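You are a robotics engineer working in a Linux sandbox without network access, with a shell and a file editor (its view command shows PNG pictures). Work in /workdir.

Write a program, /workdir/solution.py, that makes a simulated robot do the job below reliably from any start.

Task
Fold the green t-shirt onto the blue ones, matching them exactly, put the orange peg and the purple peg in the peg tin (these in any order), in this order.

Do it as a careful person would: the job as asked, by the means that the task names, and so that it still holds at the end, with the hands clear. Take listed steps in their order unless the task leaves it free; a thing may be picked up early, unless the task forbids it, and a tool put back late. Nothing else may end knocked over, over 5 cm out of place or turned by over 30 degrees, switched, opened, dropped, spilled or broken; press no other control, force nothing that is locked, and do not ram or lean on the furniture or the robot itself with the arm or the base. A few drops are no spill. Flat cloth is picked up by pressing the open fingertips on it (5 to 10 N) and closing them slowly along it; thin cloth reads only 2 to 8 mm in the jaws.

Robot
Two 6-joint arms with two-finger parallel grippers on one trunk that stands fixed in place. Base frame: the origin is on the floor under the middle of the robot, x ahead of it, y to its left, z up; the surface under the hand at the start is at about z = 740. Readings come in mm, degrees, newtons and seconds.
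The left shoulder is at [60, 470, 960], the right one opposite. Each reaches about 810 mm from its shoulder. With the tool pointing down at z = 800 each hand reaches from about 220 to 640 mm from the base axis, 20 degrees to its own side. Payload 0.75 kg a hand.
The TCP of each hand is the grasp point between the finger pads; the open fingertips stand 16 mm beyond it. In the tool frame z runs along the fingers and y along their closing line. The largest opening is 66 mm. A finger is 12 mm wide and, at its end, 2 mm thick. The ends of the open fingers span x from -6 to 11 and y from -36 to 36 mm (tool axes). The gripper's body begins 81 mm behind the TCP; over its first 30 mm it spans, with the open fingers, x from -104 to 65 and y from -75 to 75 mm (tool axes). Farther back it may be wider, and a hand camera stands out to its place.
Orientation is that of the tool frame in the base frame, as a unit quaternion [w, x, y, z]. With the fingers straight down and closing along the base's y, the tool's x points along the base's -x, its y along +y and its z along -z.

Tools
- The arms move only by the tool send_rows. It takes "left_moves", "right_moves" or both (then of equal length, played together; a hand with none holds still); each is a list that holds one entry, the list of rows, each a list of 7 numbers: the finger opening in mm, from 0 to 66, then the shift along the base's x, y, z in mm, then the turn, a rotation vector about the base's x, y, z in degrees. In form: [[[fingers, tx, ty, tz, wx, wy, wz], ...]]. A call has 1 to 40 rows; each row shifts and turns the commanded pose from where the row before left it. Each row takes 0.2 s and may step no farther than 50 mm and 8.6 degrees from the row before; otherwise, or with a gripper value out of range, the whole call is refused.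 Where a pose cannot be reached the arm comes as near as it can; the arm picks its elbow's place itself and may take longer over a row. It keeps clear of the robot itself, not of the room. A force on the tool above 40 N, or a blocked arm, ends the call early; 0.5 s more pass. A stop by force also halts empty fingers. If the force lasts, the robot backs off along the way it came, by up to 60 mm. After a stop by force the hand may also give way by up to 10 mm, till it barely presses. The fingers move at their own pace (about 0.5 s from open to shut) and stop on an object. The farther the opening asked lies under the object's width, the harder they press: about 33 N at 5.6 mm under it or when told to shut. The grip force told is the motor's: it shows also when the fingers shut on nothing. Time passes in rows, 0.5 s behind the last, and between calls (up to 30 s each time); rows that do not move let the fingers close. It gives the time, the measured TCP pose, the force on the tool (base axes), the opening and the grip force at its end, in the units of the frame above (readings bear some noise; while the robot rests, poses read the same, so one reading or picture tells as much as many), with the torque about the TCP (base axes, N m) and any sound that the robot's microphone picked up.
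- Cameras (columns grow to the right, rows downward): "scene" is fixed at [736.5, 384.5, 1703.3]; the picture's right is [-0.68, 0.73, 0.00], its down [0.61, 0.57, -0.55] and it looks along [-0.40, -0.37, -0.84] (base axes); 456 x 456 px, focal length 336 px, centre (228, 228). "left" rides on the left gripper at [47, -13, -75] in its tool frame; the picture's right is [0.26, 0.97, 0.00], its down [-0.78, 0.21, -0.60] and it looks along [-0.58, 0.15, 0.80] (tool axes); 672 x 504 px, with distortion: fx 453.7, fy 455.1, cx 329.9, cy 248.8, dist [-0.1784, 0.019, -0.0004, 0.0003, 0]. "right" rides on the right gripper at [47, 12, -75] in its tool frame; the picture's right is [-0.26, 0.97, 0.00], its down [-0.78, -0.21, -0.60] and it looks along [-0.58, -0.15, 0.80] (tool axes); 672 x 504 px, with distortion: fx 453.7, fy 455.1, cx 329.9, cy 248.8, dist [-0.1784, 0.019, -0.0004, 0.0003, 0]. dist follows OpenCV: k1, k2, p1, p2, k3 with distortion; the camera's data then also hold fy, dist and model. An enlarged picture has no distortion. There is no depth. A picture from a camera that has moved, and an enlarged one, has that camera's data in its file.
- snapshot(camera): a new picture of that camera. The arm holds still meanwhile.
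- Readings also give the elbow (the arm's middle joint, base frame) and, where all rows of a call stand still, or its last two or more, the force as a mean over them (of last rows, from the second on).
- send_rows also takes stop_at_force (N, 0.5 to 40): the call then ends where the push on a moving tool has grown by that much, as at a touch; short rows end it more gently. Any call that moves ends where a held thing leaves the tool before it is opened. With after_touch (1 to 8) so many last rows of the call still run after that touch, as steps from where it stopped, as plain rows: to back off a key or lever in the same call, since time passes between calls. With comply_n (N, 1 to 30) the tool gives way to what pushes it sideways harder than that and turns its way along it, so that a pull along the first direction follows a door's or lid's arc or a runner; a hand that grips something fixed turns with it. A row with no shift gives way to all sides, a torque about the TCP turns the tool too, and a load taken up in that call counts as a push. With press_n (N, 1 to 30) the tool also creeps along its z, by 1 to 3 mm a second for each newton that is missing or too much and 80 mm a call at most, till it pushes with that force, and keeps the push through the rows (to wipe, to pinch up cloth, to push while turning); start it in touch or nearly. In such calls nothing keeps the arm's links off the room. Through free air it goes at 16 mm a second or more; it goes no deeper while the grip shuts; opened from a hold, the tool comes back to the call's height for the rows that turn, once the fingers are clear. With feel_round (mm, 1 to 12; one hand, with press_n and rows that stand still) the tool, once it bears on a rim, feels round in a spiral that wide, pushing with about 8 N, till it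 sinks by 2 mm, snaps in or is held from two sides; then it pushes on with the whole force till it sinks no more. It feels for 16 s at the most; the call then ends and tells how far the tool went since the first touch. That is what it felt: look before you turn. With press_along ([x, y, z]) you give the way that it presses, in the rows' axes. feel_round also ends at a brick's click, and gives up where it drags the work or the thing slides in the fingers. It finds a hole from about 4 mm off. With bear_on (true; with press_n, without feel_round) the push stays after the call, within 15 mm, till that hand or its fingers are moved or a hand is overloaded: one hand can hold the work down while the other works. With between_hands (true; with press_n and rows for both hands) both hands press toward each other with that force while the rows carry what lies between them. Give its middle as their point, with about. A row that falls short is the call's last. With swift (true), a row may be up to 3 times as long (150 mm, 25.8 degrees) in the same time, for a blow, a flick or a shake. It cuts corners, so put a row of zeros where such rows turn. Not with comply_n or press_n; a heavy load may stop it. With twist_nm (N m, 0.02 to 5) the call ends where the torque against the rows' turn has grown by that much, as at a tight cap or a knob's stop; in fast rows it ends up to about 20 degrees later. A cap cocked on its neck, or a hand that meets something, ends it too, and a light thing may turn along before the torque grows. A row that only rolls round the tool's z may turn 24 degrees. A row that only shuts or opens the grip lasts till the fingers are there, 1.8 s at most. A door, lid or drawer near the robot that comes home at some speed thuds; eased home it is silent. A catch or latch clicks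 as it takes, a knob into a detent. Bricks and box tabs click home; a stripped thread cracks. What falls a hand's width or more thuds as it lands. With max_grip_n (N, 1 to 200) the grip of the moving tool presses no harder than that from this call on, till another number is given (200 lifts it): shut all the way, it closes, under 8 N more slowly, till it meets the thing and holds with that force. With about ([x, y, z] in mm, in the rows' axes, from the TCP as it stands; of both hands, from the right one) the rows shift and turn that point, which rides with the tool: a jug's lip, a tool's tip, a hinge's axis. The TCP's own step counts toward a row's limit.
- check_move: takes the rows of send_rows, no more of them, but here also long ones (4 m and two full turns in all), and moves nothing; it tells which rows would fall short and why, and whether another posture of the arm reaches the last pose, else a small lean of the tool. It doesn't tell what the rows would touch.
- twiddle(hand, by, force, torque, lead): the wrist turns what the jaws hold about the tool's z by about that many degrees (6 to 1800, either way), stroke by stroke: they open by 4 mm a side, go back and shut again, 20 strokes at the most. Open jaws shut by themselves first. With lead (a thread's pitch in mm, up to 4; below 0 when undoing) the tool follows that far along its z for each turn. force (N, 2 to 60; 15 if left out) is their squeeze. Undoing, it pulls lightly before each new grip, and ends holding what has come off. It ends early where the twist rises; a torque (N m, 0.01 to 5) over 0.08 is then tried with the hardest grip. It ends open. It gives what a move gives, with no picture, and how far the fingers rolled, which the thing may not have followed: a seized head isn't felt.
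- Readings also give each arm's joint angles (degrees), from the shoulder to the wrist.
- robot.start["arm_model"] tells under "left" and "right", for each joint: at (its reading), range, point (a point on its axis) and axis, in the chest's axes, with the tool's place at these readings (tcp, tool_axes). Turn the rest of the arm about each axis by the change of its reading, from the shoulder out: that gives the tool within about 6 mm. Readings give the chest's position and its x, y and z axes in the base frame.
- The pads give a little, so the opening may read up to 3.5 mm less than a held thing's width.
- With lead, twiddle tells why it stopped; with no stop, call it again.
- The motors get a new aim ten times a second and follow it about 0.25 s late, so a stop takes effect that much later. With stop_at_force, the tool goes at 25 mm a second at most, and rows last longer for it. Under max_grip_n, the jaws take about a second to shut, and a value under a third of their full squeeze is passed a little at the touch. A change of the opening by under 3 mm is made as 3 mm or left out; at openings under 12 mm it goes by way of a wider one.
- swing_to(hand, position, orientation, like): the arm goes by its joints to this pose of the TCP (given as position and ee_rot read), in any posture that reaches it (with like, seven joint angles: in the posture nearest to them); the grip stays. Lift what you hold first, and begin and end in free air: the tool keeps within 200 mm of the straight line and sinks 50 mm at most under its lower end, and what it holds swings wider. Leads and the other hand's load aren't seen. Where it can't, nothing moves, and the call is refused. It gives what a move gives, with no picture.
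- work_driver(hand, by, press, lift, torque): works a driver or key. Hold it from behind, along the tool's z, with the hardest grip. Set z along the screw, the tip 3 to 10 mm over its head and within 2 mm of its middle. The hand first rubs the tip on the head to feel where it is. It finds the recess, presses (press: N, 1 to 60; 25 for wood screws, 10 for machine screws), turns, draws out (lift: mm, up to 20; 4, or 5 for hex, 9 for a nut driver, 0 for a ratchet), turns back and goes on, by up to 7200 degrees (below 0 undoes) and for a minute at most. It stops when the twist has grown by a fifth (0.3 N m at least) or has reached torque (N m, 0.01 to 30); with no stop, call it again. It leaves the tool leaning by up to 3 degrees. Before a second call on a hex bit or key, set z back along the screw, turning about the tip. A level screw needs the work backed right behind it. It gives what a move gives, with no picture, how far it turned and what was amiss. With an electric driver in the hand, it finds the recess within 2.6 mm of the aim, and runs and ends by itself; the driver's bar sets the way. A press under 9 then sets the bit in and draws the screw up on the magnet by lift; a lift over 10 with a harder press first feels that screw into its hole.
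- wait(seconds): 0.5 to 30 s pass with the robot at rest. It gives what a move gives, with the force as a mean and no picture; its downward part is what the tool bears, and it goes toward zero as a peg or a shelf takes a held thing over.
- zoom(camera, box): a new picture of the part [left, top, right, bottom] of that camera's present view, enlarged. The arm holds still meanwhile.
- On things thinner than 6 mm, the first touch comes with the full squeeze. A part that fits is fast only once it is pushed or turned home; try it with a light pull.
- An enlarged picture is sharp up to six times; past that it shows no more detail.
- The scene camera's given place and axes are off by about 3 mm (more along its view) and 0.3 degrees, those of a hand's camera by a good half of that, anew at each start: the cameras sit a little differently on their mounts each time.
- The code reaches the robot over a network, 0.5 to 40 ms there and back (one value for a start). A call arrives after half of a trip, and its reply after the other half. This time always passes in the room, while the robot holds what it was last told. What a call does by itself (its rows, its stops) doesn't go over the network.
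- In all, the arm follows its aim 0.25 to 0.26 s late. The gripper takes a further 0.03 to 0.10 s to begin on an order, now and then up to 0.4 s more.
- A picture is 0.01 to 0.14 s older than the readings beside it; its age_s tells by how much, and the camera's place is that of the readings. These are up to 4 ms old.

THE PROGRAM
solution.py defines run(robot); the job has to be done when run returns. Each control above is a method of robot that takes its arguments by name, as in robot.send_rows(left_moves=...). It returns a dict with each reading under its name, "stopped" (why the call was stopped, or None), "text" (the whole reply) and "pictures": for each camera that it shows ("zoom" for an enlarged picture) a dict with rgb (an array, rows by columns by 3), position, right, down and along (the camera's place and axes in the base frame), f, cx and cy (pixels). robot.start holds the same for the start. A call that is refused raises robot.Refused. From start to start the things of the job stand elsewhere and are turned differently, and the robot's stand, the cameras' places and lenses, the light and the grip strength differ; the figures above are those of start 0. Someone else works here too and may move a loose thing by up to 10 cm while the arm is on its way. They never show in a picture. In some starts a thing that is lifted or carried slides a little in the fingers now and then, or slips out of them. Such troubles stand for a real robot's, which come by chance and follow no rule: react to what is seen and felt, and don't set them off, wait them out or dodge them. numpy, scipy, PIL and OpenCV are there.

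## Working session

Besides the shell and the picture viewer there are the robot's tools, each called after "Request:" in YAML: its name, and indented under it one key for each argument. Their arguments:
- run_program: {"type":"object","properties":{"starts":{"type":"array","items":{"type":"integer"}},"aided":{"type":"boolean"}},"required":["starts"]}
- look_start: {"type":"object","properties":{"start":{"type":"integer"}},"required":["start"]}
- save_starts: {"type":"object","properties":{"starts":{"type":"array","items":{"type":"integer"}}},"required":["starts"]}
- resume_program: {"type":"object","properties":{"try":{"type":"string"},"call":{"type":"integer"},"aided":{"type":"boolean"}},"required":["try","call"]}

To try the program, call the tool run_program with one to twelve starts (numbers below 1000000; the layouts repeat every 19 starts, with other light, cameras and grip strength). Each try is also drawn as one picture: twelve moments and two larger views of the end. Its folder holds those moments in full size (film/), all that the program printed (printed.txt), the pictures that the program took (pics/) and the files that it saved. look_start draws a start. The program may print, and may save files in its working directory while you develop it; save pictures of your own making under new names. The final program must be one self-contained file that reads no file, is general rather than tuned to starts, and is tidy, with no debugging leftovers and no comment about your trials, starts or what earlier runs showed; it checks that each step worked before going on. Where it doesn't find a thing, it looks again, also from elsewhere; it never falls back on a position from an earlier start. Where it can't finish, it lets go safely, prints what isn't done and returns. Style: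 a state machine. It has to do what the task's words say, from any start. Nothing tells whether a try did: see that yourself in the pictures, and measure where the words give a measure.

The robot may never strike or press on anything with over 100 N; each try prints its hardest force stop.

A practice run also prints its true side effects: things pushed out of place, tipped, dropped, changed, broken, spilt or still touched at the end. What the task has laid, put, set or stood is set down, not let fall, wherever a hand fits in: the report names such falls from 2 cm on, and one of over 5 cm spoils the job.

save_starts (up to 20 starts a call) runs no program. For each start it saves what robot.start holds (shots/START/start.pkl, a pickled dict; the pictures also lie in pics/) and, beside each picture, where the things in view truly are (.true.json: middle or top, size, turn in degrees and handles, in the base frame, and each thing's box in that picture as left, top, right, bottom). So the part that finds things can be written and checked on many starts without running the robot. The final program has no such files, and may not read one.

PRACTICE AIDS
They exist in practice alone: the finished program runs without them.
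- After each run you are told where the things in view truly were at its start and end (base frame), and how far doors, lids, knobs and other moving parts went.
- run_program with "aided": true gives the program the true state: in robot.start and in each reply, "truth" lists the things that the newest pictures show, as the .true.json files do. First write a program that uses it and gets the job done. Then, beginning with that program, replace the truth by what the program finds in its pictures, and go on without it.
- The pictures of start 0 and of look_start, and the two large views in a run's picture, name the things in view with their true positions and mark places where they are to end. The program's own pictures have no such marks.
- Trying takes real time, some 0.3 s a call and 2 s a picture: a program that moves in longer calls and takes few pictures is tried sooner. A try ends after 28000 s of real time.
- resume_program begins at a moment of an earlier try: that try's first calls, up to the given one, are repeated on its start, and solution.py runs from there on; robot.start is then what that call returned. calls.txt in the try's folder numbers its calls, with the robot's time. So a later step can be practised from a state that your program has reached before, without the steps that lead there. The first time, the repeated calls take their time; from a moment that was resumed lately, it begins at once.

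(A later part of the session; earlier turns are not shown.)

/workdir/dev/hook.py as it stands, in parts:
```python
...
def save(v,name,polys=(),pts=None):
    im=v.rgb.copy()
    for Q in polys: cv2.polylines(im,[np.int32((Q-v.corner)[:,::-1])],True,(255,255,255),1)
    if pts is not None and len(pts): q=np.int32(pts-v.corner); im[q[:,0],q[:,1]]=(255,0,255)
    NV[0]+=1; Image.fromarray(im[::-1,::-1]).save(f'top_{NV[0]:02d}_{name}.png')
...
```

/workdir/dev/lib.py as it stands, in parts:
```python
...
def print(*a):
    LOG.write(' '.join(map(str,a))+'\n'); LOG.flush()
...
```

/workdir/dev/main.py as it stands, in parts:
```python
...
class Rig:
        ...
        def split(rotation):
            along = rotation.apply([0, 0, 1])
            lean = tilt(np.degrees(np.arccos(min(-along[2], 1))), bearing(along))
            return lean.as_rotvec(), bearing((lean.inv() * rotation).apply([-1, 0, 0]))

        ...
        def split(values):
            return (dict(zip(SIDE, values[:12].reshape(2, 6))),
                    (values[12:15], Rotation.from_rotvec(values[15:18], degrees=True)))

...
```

Request:
run_program:
  starts: [663,664,665,666,667,668,669,670,671,672,673,674]

```text
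start 663: the program ran to its end; ended at 102 s after 68 calls; force stops 0; side effects: none; picture: runs/055_start663/film.png
truly, at the start (base frame, mm): green t-shirt middle [480.0, -72.0, 742.0], its own corners (two of the hem, then the upper outer ends) [[240.0, -226.0, 742.0], [258.0, 107.0, 742.0], [604.0, 173.0, 743.0], [582.0, -329.0, 743.0]], the middle of its top edge [683.0, -82.0, 742.0], 100% lying open; orange peg middle [267.0, 279.0, 748.0], turned 96.0 degrees; wash tin top [620.0, -440.0, 744.0], turned -79.0 degrees; purple peg middle [433.0, 344.0, 748.0], turned 36.0 degrees
truly, at the end (base frame, mm): green t-shirt middle [464.0, 6.0, 748.0], its own corners (two of the hem, then the upper outer ends) [[240.0, -51.0, 753.0], [258.0, 108.0, 748.0], [584.0, -51.0, 762.0], [580.0, 44.0, 758.0]], the middle of its top edge [656.0, -9.0, 742.0], 49% lying open; orange peg middle [267.0, 279.0, 748.0], turned 96.0 degrees; wash tin top [620.0, -440.0, 744.0], turned -79.0 degrees; purple peg middle [433.0, 344.0, 748.0], turned 36.0 degrees; folded blue t-shirt middle [342.0, -511.0, 771.0], turned -93.0 degrees; folded blue t-shirt middle [341.0, -511.0, 750.0], turned -96.0 degrees; peg tin middle [620.0, -440.0, 762.0], turned -79.0 degrees
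Stopped because the left hand cannot reach [ 577. -120.  824.].
Not done: folding the green t-shirt neatly onto the blue ones.
Not done: putting the orange peg in the tin.
Not done: putting the purple peg in the tin.

start 664: the program ran to its end; ended at 387 s after 225 calls; force stops 0; side effects: none; picture: runs/055_start664/film.png
truly, at the start (base frame, mm): green t-shirt middle [413.0, -70.0, 742.0], its own corners (two of the hem, then the upper outer ends) [[182.0, -237.0, 742.0], [182.0, 96.0, 742.0], [528.0, 182.0, 743.0], [528.0, -322.0, 743.0]], the middle of its top edge [616.0, -70.0, 742.0], 100% lying open; orange peg middle [290.0, 143.0, 748.0], turned -10.0 degrees; wash tin top [564.0, -460.0, 744.0], turned -86.0 degrees; purple peg middle [454.0, 206.0, 748.0], turned 23.0 degrees; peg tin middle [564.0, -460.0, 762.0], turned -86.0 degrees; folded blue t-shirt middle [300.0, -484.0, 771.0], turned -90.0 degrees; folded blue t-shirt middle [283.0, -481.0, 750.0], turned -92.0 degrees
truly, at the end (base frame, mm): green t-shirt middle [305.0, -477.0, 794.0], its own corners (two of the hem, then the upper outer ends) [[413.0, -427.0, 787.0], [360.0, -521.0, 790.0], [345.0, -427.0, 797.0], [335.0, -504.0, 791.0]], the middle of its top edge [411.0, -482.0, 789.0], 27% lying open; orange peg middle [576.0, -463.0, 752.0], turned -92.0 degrees; wash tin top [562.0, -460.0, 744.0], turned -87.0 degrees; purple peg middle [550.0, -465.0, 752.0], turned -91.0 degrees; peg tin middle [562.0, -460.0, 762.0], turned -87.0 degrees; folded blue t-shirt middle [300.0, -484.0, 771.0], turned -90.0 degrees; folded blue t-shirt middle [283.0, -481.0, 750.0], turned -92.0 degrees; potted basil middle [797.0, -760.0, 822.0], turned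 -90.0 degrees

start 665: the program ran to its end; ended at 351 s after 197 calls; force stops 0; side effects: none; picture: runs/055_start665/film.png
truly, at the start (base frame, mm): green t-shirt middle [413.0, -20.0, 742.0], its own corners (two of the hem, then the upper outer ends) [[182.0, -187.0, 742.0], [182.0, 146.0, 742.0], [528.0, 232.0, 743.0], [528.0, -272.0, 743.0]], the middle of its top edge [616.0, -20.0, 742.0], 100% lying open; orange peg middle [314.0, 396.0, 748.0], turned 149.0 degrees; wash tin top [575.0, -424.0, 744.0], turned -77.0 degrees; purple peg middle [386.0, 224.0, 748.0], turned -138.0 degrees; peg tin middle [575.0, -424.0, 762.0], turned -77.0 degrees; folded blue t-shirt middle [295.0, -439.0, 771.0], turned -93.0 degrees; folded blue t-shirt middle [293.0, -439.0, 750.0], turned -96.0 degrees; potted basil middle [797.0, -710.0, 822.0], turned -90.0 degrees
truly, at the end (base frame, mm): green t-shirt middle [292.0, -432.0, 795.0], its own corners (two of the hem, then the upper outer ends) [[388.0, -373.0, 787.0], [372.0, -493.0, 787.0], [338.0, -386.0, 790.0], [322.0, -448.0, 791.0]], the middle of its top edge [395.0, -441.0, 790.0], 25% lying open; orange peg middle [560.0, -421.0, 752.0], turned -82.0 degrees; wash tin top [573.0, -425.0, 744.0], turned -78.0 degrees; purple peg middle [592.0, -423.0, 752.0], turned 92.0 degrees; peg tin middle [573.0, -425.0, 762.0], turned -78.0 degrees; folded blue t-shirt middle [295.0, -445.0, 771.0], turned -95.0 degrees; folded blue t-shirt middle [293.0, -440.0, 750.0], turned -96.0 degrees; potted basil middle [797.0, -710.0, 822.0], turned -90.0 degrees

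start 666: the program ran to its end; ended at 328 s after 183 calls; force stops 0; side effects: none; picture: runs/055_start666/film.png
truly, at the start (base frame, mm): green t-shirt middle [424.0, -20.0, 742.0], its own corners (two of the hem, then the upper outer ends) [[193.0, -187.0, 742.0], [193.0, 146.0, 742.0], [539.0, 232.0, 743.0], [538.0, -272.0, 743.0]], the middle of its top edge [627.0, -20.0, 742.0], 100% lying open; orange peg middle [334.0, 308.0, 748.0], turned -90.0 degrees; wash tin top [569.0, -369.0, 744.0], turned -101.0 degrees; purple peg middle [605.0, 288.0, 748.0], turned -101.0 degrees; folded blue t-shirt middle [307.0, -436.0, 771.0], turned -89.0 degrees
truly, at the end (base frame, mm): green t-shirt middle [300.0, -423.0, 797.0], its own corners (two of the hem, then the upper outer ends) [[394.0, -373.0, 788.0], [376.0, -486.0, 792.0], [330.0, -371.0, 805.0], [325.0, -434.0, 791.0]], the middle of its top edge [405.0, -420.0, 786.0], 24% lying open; orange peg middle [583.0, -374.0, 752.0], turned 77.0 degrees; wash tin top [565.0, -369.0, 744.0], turned -102.0 degrees; purple peg middle [552.0, -367.0, 752.0], turned 75.0 degrees; folded blue t-shirt middle [307.0, -436.0, 771.0], turned -89.0 degrees; folded blue t-shirt middle [305.0, -433.0, 750.0], turned -91.0 degrees; peg tin middle [565.0, -369.0, 762.0], turned -102.0 degrees

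start 667: the program ran to its end; ended at 340 s after 195 calls; force stops 0; side effects: none; picture: runs/055_start667/film.png
truly, at the start (base frame, mm): green t-shirt middle [413.0, -20.0, 742.0], its own corners (two of the hem, then the upper outer ends) [[181.0, -187.0, 742.0], [182.0, 146.0, 742.0], [528.0, 232.0, 743.0], [528.0, -273.0, 743.0]], the middle of its top edge [616.0, -20.0, 742.0], 100% lying open; orange peg middle [288.0, 395.0, 748.0], turned 141.0 degrees; wash tin top [592.0, -334.0, 744.0], turned -86.0 degrees; purple peg middle [367.0, 299.0, 748.0], turned -8.0 degrees; peg tin middle [592.0, -334.0, 762.0], turned -86.0 degrees; folded blue t-shirt middle [295.0, -422.0, 771.0], turned -92.0 degrees; folded blue t-shirt middle [294.0, -421.0, 750.0], turned -95.0 degrees
truly, at the end (base frame, mm): green t-shirt middle [292.0, -413.0, 796.0], its own corners (two of the hem, then the upper outer ends) [[384.0, -357.0, 787.0], [377.0, -470.0, 787.0], [324.0, -361.0, 795.0], [313.0, -427.0, 790.0]], the middle of its top edge [393.0, -419.0, 790.0], 24% lying open; orange peg middle [585.0, -334.0, 752.0], turned -85.0 degrees; wash tin top [593.0, -334.0, 744.0], turned -87.0 degrees; purple peg middle [611.0, -332.0, 752.0], turned -87.0 degrees; peg tin middle [593.0, -334.0, 762.0], turned -87.0 degrees; folded blue t-shirt middle [295.0, -422.0, 771.0], turned -92.0 degrees; folded blue t-shirt middle [294.0, -421.0, 750.0], turned -95.0 degrees; potted basil middle [797.0, -710.0, 822.0], turned -90.0 degrees

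start 668: the program ran to its end; ended at 349 s after 205 calls; force stops 0; side effects: none; picture: runs/055_start668/film.png
truly, at the start (base frame, mm): green t-shirt middle [417.0, -95.0, 742.0], its own corners (two of the hem, then the upper outer ends) [[182.0, -257.0, 742.0], [189.0, 76.0, 742.0], [537.0, 155.0, 743.0], [527.0, -350.0, 743.0]], the middle of its top edge [620.0, -99.0, 742.0], 100% lying open; orange peg middle [329.0, 299.0, 748.0], turned -3.0 degrees; wash tin top [598.0, -514.0, 744.0], turned -73.0 degrees; purple peg middle [210.0, 186.0, 748.0], turned -177.0 degrees
truly, at the end (base frame, mm): green t-shirt middle [301.0, -564.0, 796.0], its own corners (two of the hem, then the upper outer ends) [[391.0, -497.0, 789.0], [385.0, -613.0, 787.0], [339.0, -506.0, 800.0], [338.0, -595.0, 795.0]], the middle of its top edge [407.0, -558.0, 788.0], 25% lying open; orange peg middle [615.0, -511.0, 752.0], turned -71.0 degrees; wash tin top [596.0, -516.0, 744.0], turned -75.0 degrees; purple peg middle [583.0, -517.0, 752.0], turned 102.0 degrees; folded blue t-shirt middle [308.0, -574.0, 771.0], turned -90.0 degrees; peg tin middle [596.0, -516.0, 762.0], turned -75.0 degrees; folded blue t-shirt middle [306.0, -572.0, 750.0], turned -93.0 degrees; potted basil middle [797.0, -810.0, 822.0], turned -90.0 degrees

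start 669: the program ran to its end; ended at 335 s after 186 calls; force stops 0; side effects: none; picture: runs/055_start669/film.png
truly, at the start (base frame, mm): green t-shirt middle [463.0, -70.0, 742.0], its own corners (two of the hem, then the upper outer ends) [[231.0, -237.0, 742.0], [232.0, 96.0, 742.0], [578.0, 182.0, 743.0], [578.0, -323.0, 743.0]], the middle of its top edge [666.0, -70.0, 742.0], 100% lying open; orange peg middle [350.0, 393.0, 748.0], turned -53.0 degrees; wash tin top [620.0, -400.0, 744.0], turned -95.0 degrees; purple peg middle [288.0, 246.0, 748.0], turned 154.0 degrees
truly, at the end (base frame, mm): green t-shirt middle [345.0, -483.0, 796.0], its own corners (two of the hem, then the upper outer ends) [[434.0, -408.0, 787.0], [430.0, -535.0, 787.0], [381.0, -418.0, 795.0], [361.0, -535.0, 798.0]], the middle of its top edge [453.0, -480.0, 787.0], 25% lying open; orange peg middle [600.0, -398.0, 752.0], turned 89.0 degrees; wash tin top [620.0, -400.0, 744.0], turned -95.0 degrees; purple peg middle [630.0, -395.0, 752.0], turned 85.0 degrees; folded blue t-shirt middle [359.0, -481.0, 771.0], turned -87.0 degrees; folded blue t-shirt middle [358.0, -477.0, 750.0], turned -90.0 degrees; peg tin middle [620.0, -400.0, 762.0], turned -95.0 degrees

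start 670: the program ran to its end; ended at 353 s after 203 calls; force stops 0; side effects: none; picture: runs/055_start670/film.png
truly, at the start (base frame, mm): green t-shirt middle [413.0, -120.0, 742.0], its own corners (two of the hem, then the upper outer ends) [[181.0, -287.0, 742.0], [182.0, 46.0, 742.0], [528.0, 132.0, 743.0], [528.0, -373.0, 743.0]], the middle of its top edge [616.0, -120.0, 742.0], 100% lying open; orange peg middle [336.0, 382.0, 748.0], turned -137.0 degrees; wash tin top [509.0, -520.0, 744.0], turned -89.0 degrees; purple peg middle [229.0, 132.0, 748.0], turned -179.0 degrees; folded blue t-shirt middle [299.0, -535.0, 771.0], turned -96.0 degrees; folded blue t-shirt middle [297.0, -537.0, 750.0], turned -98.0 degrees; peg tin middle [509.0, -520.0, 762.0], turned -89.0 degrees
truly, at the end (base frame, mm): green t-shirt middle [297.0, -541.0, 794.0], its own corners (two of the hem, then the upper outer ends) [[405.0, -530.0, 791.0], [367.0, -614.0, 787.0], [338.0, -491.0, 791.0], [332.0, -565.0, 791.0]], the middle of its top edge [405.0, -550.0, 787.0], 26% lying open; orange peg middle [495.0, -515.0, 752.0], turned 89.0 degrees; wash tin top [509.0, -520.0, 744.0], turned -89.0 degrees; purple peg middle [518.0, -517.0, 752.0], turned 91.0 degrees; folded blue t-shirt middle [299.0, -535.0, 771.0], turned -96.0 degrees; folded blue t-shirt middle [297.0, -537.0, 750.0], turned -98.0 degrees; peg tin middle [509.0, -520.0, 762.0], turned -89.0 degrees

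start 671: the program ran to its end; ended at 386 s after 221 calls; force stops 0; side effects: none; picture: runs/055_start671/film.png
truly, at the start (base frame, mm): green t-shirt middle [463.0, -120.0, 742.0], its own corners (two of the hem, then the upper outer ends) [[231.0, -287.0, 742.0], [232.0, 46.0, 742.0], [578.0, 132.0, 743.0], [578.0, -373.0, 743.0]], the middle of its top edge [666.0, -120.0, 742.0], 100% lying open; orange peg middle [288.0, 130.0, 748.0], turned 6.0 degrees; wash tin top [663.0, -448.0, 744.0], turned -58.0 degrees; purple peg middle [430.0, 161.0, 748.0], turned -80.0 degrees; folded blue t-shirt middle [345.0, -565.0, 771.0], turned -92.0 degrees; folded blue t-shirt middle [344.0, -564.0, 750.0], turned -94.0 degrees; peg tin middle [663.0, -448.0, 762.0], turned -58.0 degrees
truly, at the end (base frame, mm): green t-shirt middle [334.0, -559.0, 796.0], its own corners (two of the hem, then the upper outer ends) [[441.0, -503.0, 788.0], [414.0, -624.0, 786.0], [375.0, -500.0, 798.0], [358.0, -624.0, 799.0]], the middle of its top edge [437.0, -561.0, 789.0], 25% lying open; orange peg middle [673.0, -446.0, 752.0], turned -59.0 degrees; wash tin top [662.0, -448.0, 744.0], turned -58.0 degrees; purple peg middle [651.0, -456.0, 752.0], turned 119.0 degrees; folded blue t-shirt middle [345.0, -565.0, 771.0], turned -92.0 degrees; folded blue t-shirt middle [344.0, -564.0, 750.0], turned -94.0 degrees; peg tin middle [662.0, -448.0, 762.0], turned -58.0 degrees; potted basil middle [847.0, -810.0, 822.0], turned -90.0 degrees

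start 672: the program ran to its end; ended at 417 s after 244 calls; force stops 1, the hardest at 40 N; side effects: wash tee is still touched; picture: runs/055_start672/film.png
truly, at the start (base frame, mm): green t-shirt middle [435.0, -7.0, 742.0], its own corners (two of the hem, then the upper outer ends) [[203.0, -172.0, 742.0], [205.0, 161.0, 742.0], [551.0, 244.0, 743.0], [549.0, -260.0, 743.0]], the middle of its top edge [638.0, -8.0, 742.0], 100% lying open; orange peg middle [250.0, 306.0, 748.0], turned -179.0 degrees; wash tin top [619.0, -385.0, 744.0], turned -119.0 degrees; purple peg middle [396.0, 241.0, 748.0], turned -29.0 degrees; folded blue t-shirt middle [299.0, -388.0, 771.0], turned -86.0 degrees; folded blue t-shirt middle [300.0, -382.0, 750.0], turned -89.0 degrees
truly, at the end (base frame, mm): green t-shirt middle [269.0, -331.0, 782.0], its own corners (two of the hem, then the upper outer ends) [[118.0, -225.0, 710.0], [179.0, -201.0, 746.0], [347.0, -325.0, 782.0], [348.0, -421.0, 794.0]], the middle of its top edge [421.0, -367.0, 771.0], 33% lying open; orange peg middle [614.0, -379.0, 752.0], turned 58.0 degrees; wash tin top [623.0, -387.0, 744.0], turned -120.0 degrees; purple peg middle [638.0, -394.0, 752.0], turned -127.0 degrees; peg tin middle [623.0, -387.0, 762.0], turned -120.0 degrees; folded blue t-shirt middle [300.0, -388.0, 771.0], turned -86.0 degrees; folded blue t-shirt middle [300.0, -383.0, 750.0], turned -89.0 degrees; potted basil middle [797.0, -710.0, 822.0], turned -90.0 degrees
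Not done: folding the green t-shirt neatly onto the blue ones.

start 673: the program ran to its end; ended at 346 s after 202 calls; force stops 0; side effects: none; picture: runs/055_start673/film.png
truly, at the start (base frame, mm): green t-shirt middle [413.0, -20.0, 742.0], its own corners (two of the hem, then the upper outer ends) [[181.0, -187.0, 742.0], [182.0, 146.0, 742.0], [528.0, 232.0, 743.0], [528.0, -273.0, 743.0]], the middle of its top edge [616.0, -20.0, 742.0], 100% lying open; orange peg middle [311.0, 220.0, 748.0], turned 22.0 degrees; wash tin top [560.0, -358.0, 744.0], turned -89.0 degrees; purple peg middle [409.0, 325.0, 748.0], turned -80.0 degrees; folded blue t-shirt middle [304.0, -436.0, 771.0], turned -93.0 degrees; peg tin middle [560.0, -358.0, 762.0], turned -89.0 degrees; folded blue t-shirt middle [303.0, -436.0, 750.0], turned -96.0 degrees
truly, at the end (base frame, mm): green t-shirt middle [298.0, -432.0, 796.0], its own corners (two of the hem, then the upper outer ends) [[398.0, -366.0, 789.0], [374.0, -486.0, 787.0], [338.0, -369.0, 800.0], [324.0, -454.0, 794.0]], the middle of its top edge [401.0, -446.0, 787.0], 24% lying open; orange peg middle [549.0, -361.0, 752.0], turned -92.0 degrees; wash tin top [559.0, -358.0, 744.0], turned -90.0 degrees; purple peg middle [576.0, -360.0, 752.0], turned 90.0 degrees; peg tin middle [559.0, -358.0, 762.0], turned -90.0 degrees; folded blue t-shirt middle [304.0, -436.0, 771.0], turned -93.0 degrees; folded blue t-shirt middle [303.0, -436.0, 750.0], turned -96.0 degrees; potted basil middle [797.0, -710.0, 822.0], turned -90.0 degrees

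start 674: the program ran to its end; ended at 318 s after 184 calls; force stops 0; side effects: none; picture: runs/055_start674/film.png
truly, at the start (base frame, mm): green t-shirt middle [440.0, -43.0, 742.0], its own corners (two of the hem, then the upper outer ends) [[214.0, -217.0, 742.0], [203.0, 116.0, 742.0], [547.0, 213.0, 743.0], [562.0, -291.0, 742.0]], the middle of its top edge [643.0, -36.0, 742.0], 100% lying open; orange peg middle [298.0, 201.0, 748.0], turned 174.0 degrees; wash tin top [655.0, -368.0, 744.0], turned -78.0 degrees; purple peg middle [581.0, 346.0, 748.0], turned 45.0 degrees
truly, at the end (base frame, mm): green t-shirt middle [329.0, -494.0, 794.0], its own corners (two of the hem, then the upper outer ends) [[423.0, -432.0, 787.0], [410.0, -531.0, 793.0], [365.0, -436.0, 786.0], [357.0, -529.0, 791.0]], the middle of its top edge [437.0, -510.0, 783.0], 27% lying open; orange peg middle [663.0, -364.0, 752.0], turned 105.0 degrees; wash tin top [656.0, -367.0, 744.0], turned -78.0 degrees; purple peg middle [634.0, -368.0, 752.0], turned -79.0 degrees; folded blue t-shirt middle [343.0, -493.0, 771.0], turned -91.0 degrees; folded blue t-shirt middle [341.0, -492.0, 750.0], turned -94.0 degrees; peg tin middle [656.0, -367.0, 762.0], turned -78.0 degrees
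```

```bash
cd /workdir; cut -c1-200 runs/055_start672/calls.txt | sed -n '85,185p'
```

```text
85 142.4 s send_rows
86 143.3 s send_rows
87 143.3 s snapshot
88 144.9 s send_rows
89 146.4 s send_rows
90 149.1 s send_rows
91 151.6 s send_rows
92 154.4 s send_rows
93 154.4 s zoom
94 156.9 s send_rows
95 156.9 s zoom
96 163.9 s send_rows
97 163.9 s snapshot
98 165.9 s send_rows
99 165.9 s snapshot
100 172.7 s send_rows
101 173.6 s send_rows
102 173.6 s snapshot
103 175.2 s send_rows
104 176.7 s send_rows
105 179.9 s send_rows
106 182.4 s send_rows
107 185.4 s send_rows
108 185.4 s zoom
109 187.9 s send_rows
110 187.9 s zoom
111 195.1 s send_rows
112 195.1 s snapshot
113 197.1 s send_rows
114 197.1 s snapshot
115 203.9 s send_rows
116 204.8 s send_rows
117 204.8 s snapshot
118 206.3 s send_rows
119 207.9 s send_rows
120 210.6 s send_rows
121 215.5 s send_rows
122 217.0 s send_rows
123 218.2 s send_rows
124 220.8 s send_rows
125 228.3 s send_rows
126 228.3 s snapshot
127 232.0 s send_rows
128 233.0 s send_rows
129 233.9 s send_rows
130 234.6 s send_rows
131 235.7 s send_rows
132 237.1 s send_rows
133 238.2 s send_rows
134 241.9 s send_rows
135 241.9 s snapshot
136 245.6 s send_rows
137 246.6 s send_rows
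138 247.5 s send_rows
139 248.2 s send_rows
140 249.3 s send_rows
141 250.6 s send_rows
142 251.7 s send_rows
143 255.5 s send_rows
144 255.5 s snapshot
145 259.2 s send_rows
146 260.1 s send_rows
147 261.0 s send_rows
148 261.8 s send_rows
149 262.9 s send_rows
150 264.2 s send_rows
151 265.3 s send_rows
152 269.0 s send_rows
153 269.0 s snapshot
154 272.8 s send_rows
155 273.7 s send_rows
156 274.6 s send_rows
157 275.3 s send_rows
158 276.4 s send_rows
159 277.7 s send_rows
160 278.9 s send_rows
161 282.6 s send_rows
162 282.6 s snapshot
163 288.4 s send_rows
164 288.4 s zoom
165 288.5 s zoom
166 292.0 s send_rows
167 292.9 s send_rows
168 292.9 s snapshot
169 293.9 s send_rows
170 295.1 s send_rows
171 296.6 s send_rows
172 298.7 s send_rows
173 300.2 s send_rows
174 301.7 s send_rows
175 303.2 s send_rows
176 304.4 s send_rows
177 305.9 s send_rows
178 307.8 s send_rows
179 312.1 s send_rows
180 312.1 s zoom
181 312.3 s zoom
182 312.5 s zoom
183 315.4 s send_rows
184 316.3 s send_rows
185 316.3 s snapshot
```

View /workdir/runs/055_start672/film.png

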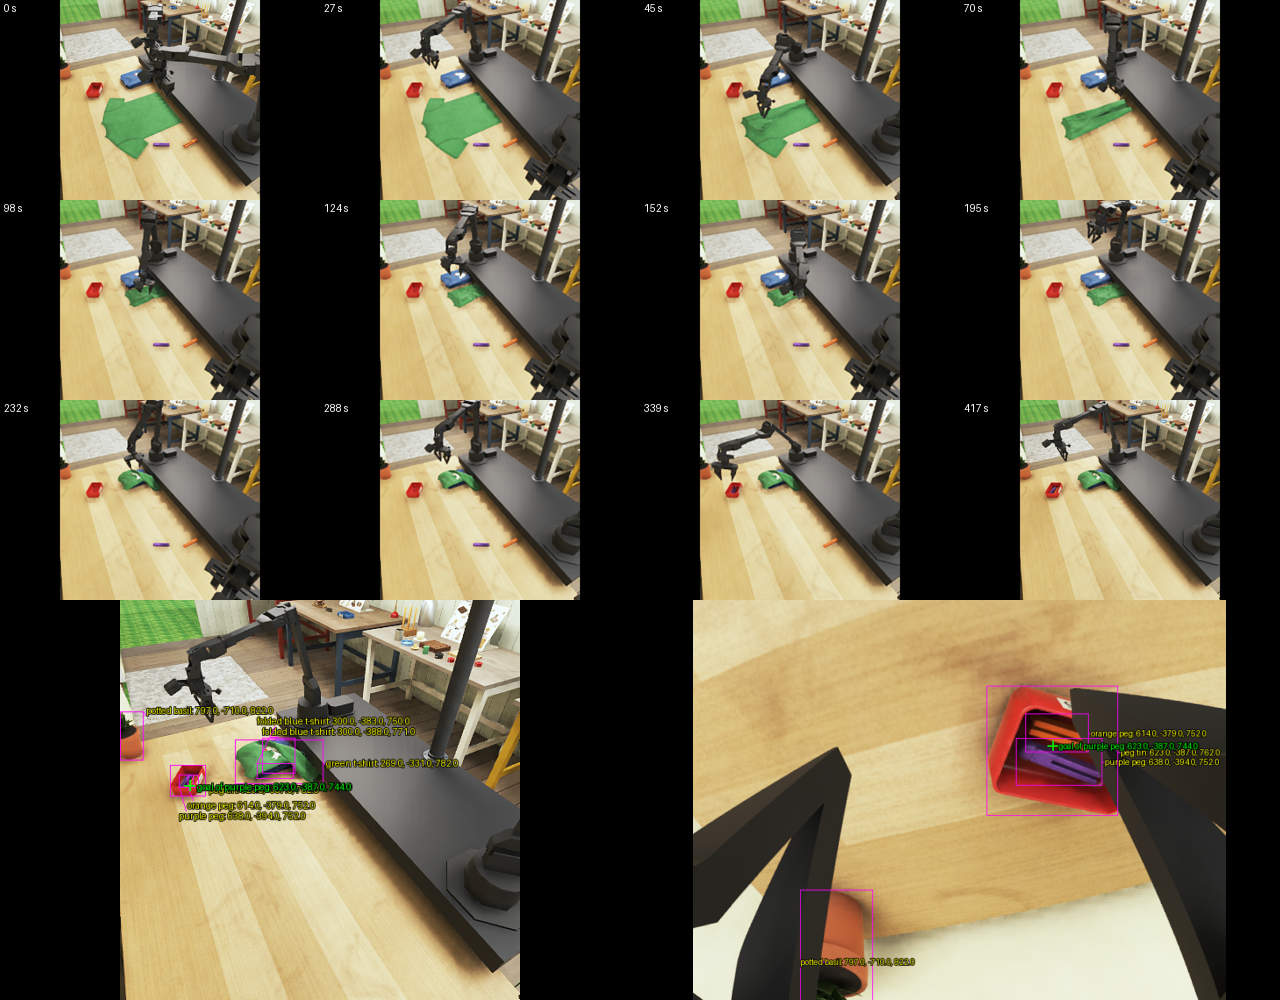

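```bash
cd /workdir && cut -c1-260 runs/055_start663/calls.txt | sed -n '52,70p'; sed -n '/^class Arm/,/^# ---------------------------------------------------------------- the job/p' solution.py | head -330
```

```text
52 70.6 s send_rows
53 72.1 s send_rows
54 74.0 s send_rows
55 78.1 s send_rows
56 80.7 s send_rows
57 84.2 s send_rows
58 84.2 s zoom
59 84.5 s zoom
60 88.0 s send_rows
61 89.0 s send_rows
62 89.0 s snapshot
63 90.3 s send_rows
64 91.8 s send_rows
65 93.6 s send_rows
66 99.2 s send_rows
67 100.6 s send_rows
68 102.5 s send_rows
class Arm:
    """One arm: its readings, and rows that allow for its soft, sticking joints."""

    def __init__(self, hand, start):
        model, chest = start["arm_model"][hand], np.array(start["chest position"])
        self.hand = hand
        self.zero = np.array(model["at"])[JOINTS]
        self.limits = np.array(model["range"])[JOINTS]
        self.pivots = np.array(model["point"])[JOINTS] + chest
        self.axes = np.array(model["axis"])[JOINTS]
        self.axes /= np.linalg.norm(self.axes, axis=1)[:, None]
        self.tcp = np.array(model["tcp"]) + chest
        self.tool = Rotation.from_matrix(np.array(model["tool_axes"]).T).as_matrix()
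        self.shoulder = self.pivots[1]
        self.offsets = np.zeros(6)  # true joint angles less their readings
        self.read(start)
        self.opening = float(np.clip(self.width, 0, 66))
        self.start_afresh()

    def read(self, reply):
        w, x, y, z = reply[self.hand + "_ee_rot"]
        turn = Rotation.from_quat([x, y, z, w])
        tip = np.array(reply[self.hand + "_position"]) + turn.apply(FINGERTIPS)
        readings = np.array(reply[self.hand + "_joint angles"])[JOINTS]
        self.joints = self.offsets + self.solve(tip, turn, readings)
        self.tip, self.turn = self.pose(self.joints)
        self.width = reply[self.hand + "_width"]
        self.push = reply[self.hand + "_wrist_force"][2]

    def start_afresh(self):
        """Take the measured pose for the commanded one, as the robot does after a stop."""
        self.aim, self.aim_turn, self.aim_joints = self.tip.copy(), self.turn, self.joints.copy()
        self.sent, axes, _ = self.forward(self.joints - self.offsets)
        self.sent_turn = Rotation.from_matrix(axes)
        self.slack, self.bias, self.behind = np.zeros(6), np.zeros(6), False

    def allow_for(self, offsets):
        change, self.offsets = offsets - self.offsets, offsets
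        self.joints, self.aim_joints = self.joints + change, self.aim_joints + change
        self.tip, self.turn = self.pose(self.joints)
        self.aim, self.aim_turn = self.pose(self.aim_joints)

    def forward(self, joints):
        """The TCP, the tool's axes and the Jacobian at these joint angles."""
        turn, shift, axes, pivots = np.eye(3), np.zeros(3), [], []
        own_turns = Rotation.from_rotvec(self.axes * np.radians(joints - self.zero)[:, None])
        for axis, pivot, own in zip(self.axes, self.pivots, own_turns.as_matrix()):
            axes.append(turn @ axis)
            pivots.append(turn @ pivot + shift)
            shift, turn = shift + turn @ (pivot - own @ pivot), turn @ own
        tcp, axes = turn @ self.tcp + shift, np.array(axes)
        return tcp, turn @ self.tool, np.vstack([np.cross(axes, tcp - pivots).T, 200 * axes.T])

    def pose(self, joints):
        tcp, axes, _ = self.forward(joints)
        return tcp + axes @ FINGERTIPS, Rotation.from_matrix(axes)

    def camera_error(self, eye, readings, offsets):
        """The shift and turn from where the hand's camera is read to be to where it is."""
        (read_tip, read_turn), (tip, turn) = self.pose(readings), self.pose(readings + offsets)
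        turn = turn * read_turn.inv()
        return tip + turn.apply(eye - read_tip) - eye, turn

    def solve(self, tip, turn, joints):
        """Joint angles for a pose of the fingertips, found from these on."""
        goal, goal_axes = tip - turn.apply(FINGERTIPS), turn.as_matrix()
        for _ in range(30):
            tcp, axes, jacobian = self.forward(joints)
            miss = np.r_[goal - tcp, 200 * Rotation.from_matrix(goal_axes @ axes.T).as_rotvec()]
            if np.linalg.norm(miss) < 0.1:
                break
            step = np.degrees(np.linalg.solve(jacobian.T @ jacobian + 25 * np.eye(6),
                                              jacobian.T @ miss))
            joints = joints + step * min(1, 15 / np.abs(step).max())
            joints = np.clip(joints, self.limits[:, 0] + 3, self.limits[:, 1] - 3)
        return joints

    def holds(self, thinnest, thickest=30.0):
        return self.opening == 0 and thinnest < self.width < thickest

    def heading(self, tip):
        return bearing(tip - self.shoulder)

    def within_reach(self, tip, turn):
        """The pose, leaned away from the shoulder as far as it takes to reach tip, or nearly."""
        heading = self.heading(tip)
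        for effort in range(80):
            near = tip - max(effort - 54, 0) * way(heading)
            leaned = tilt(min(effort, 54), heading) * turn
            wrist = near - leaned.apply([0, 0, WRIST_BEHIND_TIPS])
            if np.linalg.norm(wrist - self.shoulder) <= WRIST_REACH:
                return near, leaned
        raise Trouble(f"the {self.hand} hand cannot reach {np.round(tip)}")

    def give(self):
        """By how many mm a newton of downward push bends the arm at its aim."""
        return (np.linalg.norm((self.aim - self.shoulder)[:2]) / 550) ** 3

    def row(self, tip, turn, opening):
        """The row that takes the fingertips on to this pose."""
        joints = self.solve(*self.within_reach(tip, turn), self.aim_joints)
        self.slack = np.clip(self.slack + (joints - self.aim_joints) / 0.4, -1, 1)
        self.aim, self.aim_turn, self.aim_joints, self.opening = tip, turn, joints, opening
        tcp, axes, _ = self.forward(joints - self.offsets + DEAD_BAND * self.slack + self.bias)
        shift = tcp - self.sent
        twist = (Rotation.from_matrix(axes) * self.sent_turn.inv()).as_rotvec(degrees=True)
        excess = max(np.linalg.norm(shift) / 49.5, np.linalg.norm(twist) / 8.5, 1)
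        shift, twist, self.behind = shift / excess, twist / excess, excess > 1
        self.sent = self.sent + shift
        self.sent_turn = Rotation.from_rotvec(twist, degrees=True) * self.sent_turn
        return [float(value) for value in (opening, *shift, *twist)]

    def rows_needed(self, step):
        far = 0 if step.tip is None else np.linalg.norm(step.tip - self.aim)
        angle = 0 if step.turn is None else (step.turn * self.aim_turn.inv()).magnitude()
        return int(np.ceil(max(step.rows, far / step.stride, np.degrees(angle) / 7)))

    def rows(self, step, count):
        tip, turn, opening = self.aim, self.aim_turn, self.opening
        shift = np.zeros(3) if step.tip is None else step.tip - tip
        twist = np.zeros(3) if step.turn is None else (step.turn * turn.inv()).as_rotvec()
        widening = 0 if step.opening is None else step.opening - opening
        return [self.row(tip + t * shift, Rotation.from_rotvec(t * twist) * turn,
                         opening + t * widening) for t in np.arange(1, count + 1) / count]

    def note_press(self):
        """A press has moved the command: it now lies below the touch by the arm's give."""
        sunk = UP * (self.tip[2] - max(self.push - 3, 0) * self.give() - self.aim[2])
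        self.aim, self.sent = self.aim + sunk, self.sent + sunk
        self.aim_joints = self.solve(*self.within_reach(self.aim, self.aim_turn), self.aim_joints)

    def hides(self, tip, eye, points):
        """The share of the points that the arm would hide from eye, pointing down at tip."""
        out, wrist = way(self.heading(tip)), tip + WRIST_BEHIND_TIPS * UP
        span = wrist - self.shoulder
        apart = np.linalg.norm(span)
        rise = (UP * (span @ out) - out * span[2]) / apart
        elbow = self.shoulder + span / 2 + rise * np.sqrt(max(303 ** 2 - apart ** 2 / 4, 0))
        parts = [(p, 60) for a, b in ((self.shoulder, elbow), (elbow, wrist))
                 for p in np.linspace(a, b, 7)]
        parts += [(tip + 35 * UP, 50), (tip + 120 * UP, 95), (tip + 125 * UP + 80 * out, 55)]
        rays = (points - eye) / np.linalg.norm(points - eye, axis=1)[:, None]
        hidden = [np.linalg.norm(np.cross(rays, p - eye), axis=1) < radius for p, radius in parts]
        return np.any(hidden, axis=0).mean()


def clears_body(tip, turn):
    """Whether the gripper keeps off the robot's trunk in this pose."""
    corners = tip + turn.apply(HAND_CORNERS)
    return not np.any((corners[:, 0] < BODY_FRONT + 18) & (corners[:, 2] < BODY_HEIGHTS[1] + 18))


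class Rig:
    """Both arms and the cameras."""

    def __init__(self, robot):
        self.robot = robot
        self.scene = robot.start["pictures"]["scene"]
        self.scene_error = np.zeros(3), Rotation.identity()
        self.arm = {hand: Arm(hand, robot.start) for hand in SIDE}

    def play(self, paths, settle=False, press=None):
        """Play a list of steps for each hand.

        With settle, the miss at the end, in free air, is allowed for in later moves.
        With press, the tool keeps pushing down with that many newtons.
        """
        arms = [self.arm[hand] for hand in paths]
        rows = {arm.hand: [] for arm in arms}
        for steps in zip_longest(*paths.values(), fillvalue=Step()):
            count = max(arm.rows_needed(step) for arm, step in zip(arms, steps))
            for arm, step in zip(arms, steps):
                rows[arm.hand] += arm.rows(step, count)
        while any(arm.behind for arm in arms):
            for arm in arms:
                rows[arm.hand] += arm.rows(Step(), 1)
        options = {"press_n": press, "press_along": [0, 0, -1]} if press else {}
        for first in range(0, len(rows[arms[0].hand]), 40):
            moves = {hand + "_moves": [own[first:first + 40]] for hand, own in rows.items()}
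            reply = self.robot.send_rows(**moves, **options)
            for arm in self.arm.values():
                arm.read(reply)
            if reply["stopped"]:
                for arm in arms:
                    arm.start_afresh()
                raise Stopped(reply["stopped"])
        for arm in arms:
            if press:
                arm.note_press()
            elif settle and np.abs(arm.aim_joints - arm.joints).max() < 4:
                arm.bias += 0.7 * np.clip(arm.aim_joints - arm.joints, -2, 2)

    def move(self, hand, *steps, **options):
        self.play({hand: steps}, **options)

    def steer(self, hand, *legs):
        """Play one list of steps after another, each shifted to make up for the last miss."""
        arm, miss = self.arm[hand], np.zeros(3)
        for leg in legs:
            self.move(hand, *(replace(step, tip=step.tip - miss) for step in leg))
            miss = arm.tip - arm.aim

    def route(self, hand, tip, turn, opening=None, height=110.0):
        """Steps that go over everything on the table to a pose in free air."""
        arm = self.arm[hand]
        level = max(TABLE + height, min(arm.aim[2], tip[2]))
        steps = []
        if np.linalg.norm((tip - arm.aim)[:2]) > 60 or (turn * arm.aim_turn.inv()).magnitude() > 1:
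            if arm.aim[2] < level - 5:
                steps.append(Step(np.r_[arm.aim[:2], level]))
            over = np.r_[tip[:2], max(level, tip[2])]
            steps += self.swing(arm, steps[0].tip if steps else arm.aim, over, turn)
        return steps + [Step(tip, turn, opening, rows=2, stride=25)]

    def travel(self, hand, *pose, **options):
        self.play({hand: self.route(hand, *pose, **options)}, settle=True)

    @staticmethod
    def swing(arm, start, end, turn):
        """Steps along a line that turn the wrist the way its range allows."""
        def split(rotation):
            along = rotation.apply([0, 0, 1])
            lean = tilt(np.degrees(np.arccos(min(-along[2], 1))), bearing(along))
            return lean.as_rotvec(), bearing((lean.inv() * rotation).apply([-1, 0, 0]))

        (lean0, yaw0), (lean1, yaw1) = split(arm.aim_turn), split(turn)
        rolled = arm.heading(start) + SIDE[arm.hand] * arm.aim_joints[-1]
        yaw0 = rolled + wrap(yaw0 - rolled)
        yaw1 = arm.heading(end) + wrap(yaw1 - arm.heading(end))
        count = 1 + int(abs(yaw1 - yaw0) // 60)
        return [Step(start + t * (end - start), Rotation.from_rotvec(lean0 + t * (lean1 - lean0))
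                     * fingers_down(yaw0 + t * (yaw1 - yaw0)), stride=45)
                for t in np.arange(1, count + 1) / count]

    def park(self, region):
        """Raise the hands to their own sides, where they hide least of a region."""
        points = np.array([spot(x, y, 10) for x in np.linspace(*region[:2], 9)
                           for y in np.linspace(*region[2:], 9)])
        routes = {}
        for hand, arm in self.arm.items():
            places = [arm.shoulder - 20 * UP + reach * way(SIDE[hand] * angle)
                      for angle in (-45, -20, 0, 20, 45) for reach in (330, 430)]
            place = min(places, key=lambda p: arm.hides(p, self.scene["position"], points)
                        + np.linalg.norm(p - arm.aim) / 50000)
            if np.linalg.norm(place - arm.aim) > 1:
                routes[hand] = self.route(hand, place, fingers_down(arm.heading(place)))
        if routes:
            self.play(routes, settle=True)

    def scene_view(self, region, height):
        corners = project(self.scene, [spot(x, y, height) for x in region[:2] for y in region[2:]])
        size = np.array(self.scene["rgb"].shape[1::-1])
        low, high = np.clip(corners.min(0), 0, size), np.clip(corners.max(0), 0, size)
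        half = np.clip((high - low).max(), 60, size.min()) / 2
        middle = np.clip((low + high) / 2, half, size - half)
        box = [int(edge) for edge in (*(middle - half), *(middle + half))]
        picture = self.robot.zoom(camera="scene", box=box)["pictures"]["zoom"]
        return TopView(corrected(picture, *self.scene_error), region, height)

    def overhead_view(self, hand, frame, height):
        """The view from straight over a thing, through the gap between the open fingers."""
        eye = frame.at(0, 0, height + 400)
        heading = self.arm[hand].heading(eye)
        yaw = heading + np.clip(wrap(frame.yaw + 180 - heading), -168, 168)
        sight = fingers_down(yaw).apply(FINGERTIPS - CAMERA + (0, SIDE[hand] * 12, 0))
        length = np.linalg.norm(sight)
        turn = fingers_down(yaw, np.degrees(np.arccos(-sight[2] / length)), bearing(-sight))
        self.travel(hand, eye - length * UP, turn, opening=66)
        return self.hand_view(hand, around(eye, 190), height)

    def hand_view(self, hand, region, height):
        """The view from a hand's camera, with the fingers and what they hold blacked out."""
        arm, picture = self.arm[hand], self.robot.snapshot(camera=hand)["pictures"][hand]
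        eye = np.array(picture["position"])
        picture = corrected(picture, *arm.camera_error(eye, arm.joints - arm.offsets, arm.offsets))
        picture["rgb"] = np.array(picture["rgb"])
        fingers = [(FINGER + (0, arm.width / 2, 0)) * (1, side, 1) for side in (1, -1)]
        for part in fingers if arm.opening else fingers + [HELD_PEG]:
            pixels = project(picture, arm.tip + arm.turn.apply(part - FINGERTIPS))
            cv2.fillConvexPoly(picture["rgb"], cv2.convexHull(np.int32(pixels)), 0)
        return TopView(picture, region, height)

    def calibrate(self, sightings, frame):
        """Find the joints' offsets and the scene camera's error that make all sightings of the
        open shirt agree, and allow for them from now on. False if they cannot be made to agree."""
        def split(values):
            return (dict(zip(SIDE, values[:12].reshape(2, 6))),
                    (values[12:15], Rotation.from_rotvec(values[15:18], degrees=True)))

        def gaps(values):
            offsets, scene_error = split(values)
            outline = Frame(*values[18:] + (frame.x, frame.y, frame.yaw)).to_base(open_shape())
            for hand, readings, eye, rays in sightings:
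                shift, turn = (self.arm[hand].camera_error(eye, readings, offsets[hand])
                               if hand else scene_error)
                turned = turn.apply(rays)
                points = eye + shift + turned * (rays[:, 2:] - shift[2]) / turned[:, 2:]
                yield from_polygon(points, outline)[0]

        def misses(values, scale):
            softened = scale * np.arctan(np.concatenate(list(gaps(values))) / scale)
            return np.r_[softened / 3, values / usual]

        usual = np.repeat([1.2, 2.5, 1.2, 2.5, 3, 0.25, 10], 3)
        values = np.zeros(len(usual))
        for scale in (30, 4):
            values = least_squares(misses, values, x_scale=usual, max_nfev=15, args=(scale,)).x
        if np.mean([np.mean(np.abs(own) < 4) > 0.7 for own in gaps(values)]) < 0.8:
            return False
        offsets, self.scene_error = split(values)
        for hand, arm in self.arm.items():
            arm.allow_for(offsets[hand])
        return True


# ---------------------------------------------------------------- the job
```

```bash
cd /workdir && ls runs/055_start672/pics | grep png | tr '\n' ' '; echo; sed -n '38,92p' runs/055_start672/calls.txt | tr '\n' ';'; python3 - <<'EOF'
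from PIL import Image, ImageDraw
import glob,re
fs=[f for f in sorted(glob.glob('/workdir/runs/055_start672/pics/*.png'))]
n=[int(f.split('/')[-1].split('_')[0]) for f in fs]
print(len(fs))
sel=fs[19:39]
W=Image.new('RGB',(5*380,4*320))
for i,f in enumerate(sel):
    im=Image.open(f).convert('RGB'); im.thumbnail((380,320)); ImageDraw.Draw(im).text((4,4),f.split('/')[-1],fill=(0,0,255))
    W.paste(im,(380*(i%5),320*(i//5)))
W.save('/workdir/pics/v672.png')
EOF
```

```text
000_left.png 000_right.png 000_scene.png 002_zoom.png 003_zoom.png 006_left.png 007_right.png 009_left.png 010_right.png 013_left.png 014_right.png 016_left.png 017_right.png 020_left.png 021_right.png 023_zoom.png 026_zoom.png 028_zoom.png 029_zoom.png 031_zoom.png 035_right.png 044_zoom.png 048_left.png 057_zoom.png 061_right.png 068_zoom.png 070_zoom.png 079_zoom.png 082_zoom.png 085_right.png 087_right.png 096_zoom.png 098_zoom.png 101_right.png 103_right.png 107_right.png 114_zoom.png 116_zoom.png 119_right.png 121_right.png 125_right.png 132_zoom.png 134_zoom.png 137_right.png 139_right.png 142_right.png 153_right.png 163_right.png 173_right.png 183_right.png 193_right.png 196_zoom.png 197_zoom.png 200_left.png 213_zoom.png 214_zoom.png 215_zoom.png 218_right.png 227_right.png 233_right.png 235_zoom.png 238_left.png 246_zoom.png 249_left.png 262_zoom.png 264_zoom.png 267_right.png 276_right.png 281_right.png 
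38 51.7 s send_rows;39 52.6 s send_rows;40 52.6 s snapshot;41 54.0 s send_rows;42 55.5 s send_rows;43 57.2 s send_rows;44 61.3 s send_rows;45 63.9 s send_rows;46 68.0 s send_rows;47 68.0 s zoom;48 70.3 s send_rows;49 71.2 s send_rows;50 71.2 s snapshot;51 72.6 s send_rows;52 74.1 s send_rows;53 74.8 s send_rows;54 81.7 s send_rows;55 84.0 s send_rows;56 84.0 s zoom;57 86.6 s send_rows;58 86.6 s zoom;59 89.9 s send_rows;60 91.2 s send_rows;61 92.8 s send_rows;62 97.7 s send_rows;63 99.0 s send_rows;64 100.7 s send_rows;65 100.7 s zoom;66 103.3 s send_rows;67 103.3 s zoom;68 110.1 s send_rows;69 110.1 s snapshot;70 112.2 s send_rows;71 112.2 s snapshot;72 117.5 s send_rows;73 118.8 s send_rows;74 120.3 s send_rows;75 121.2 s send_rows;76 122.6 s send_rows;77 124.3 s send_rows;78 124.3 s zoom;79 126.9 s send_rows;80 126.9 s zoom;81 133.6 s send_rows;82 133.6 s snapshot;83 135.7 s send_rows;84 135.7 s snapshot;85 142.4 s send_rows;86 143.3 s send_rows;87 143.3 s snapshot;88 144.9 s send_rows;89 146.4 s send_rows;90 149.1 s send_rows;91 151.6 s send_rows;92 154.4 s send_rows;69
```

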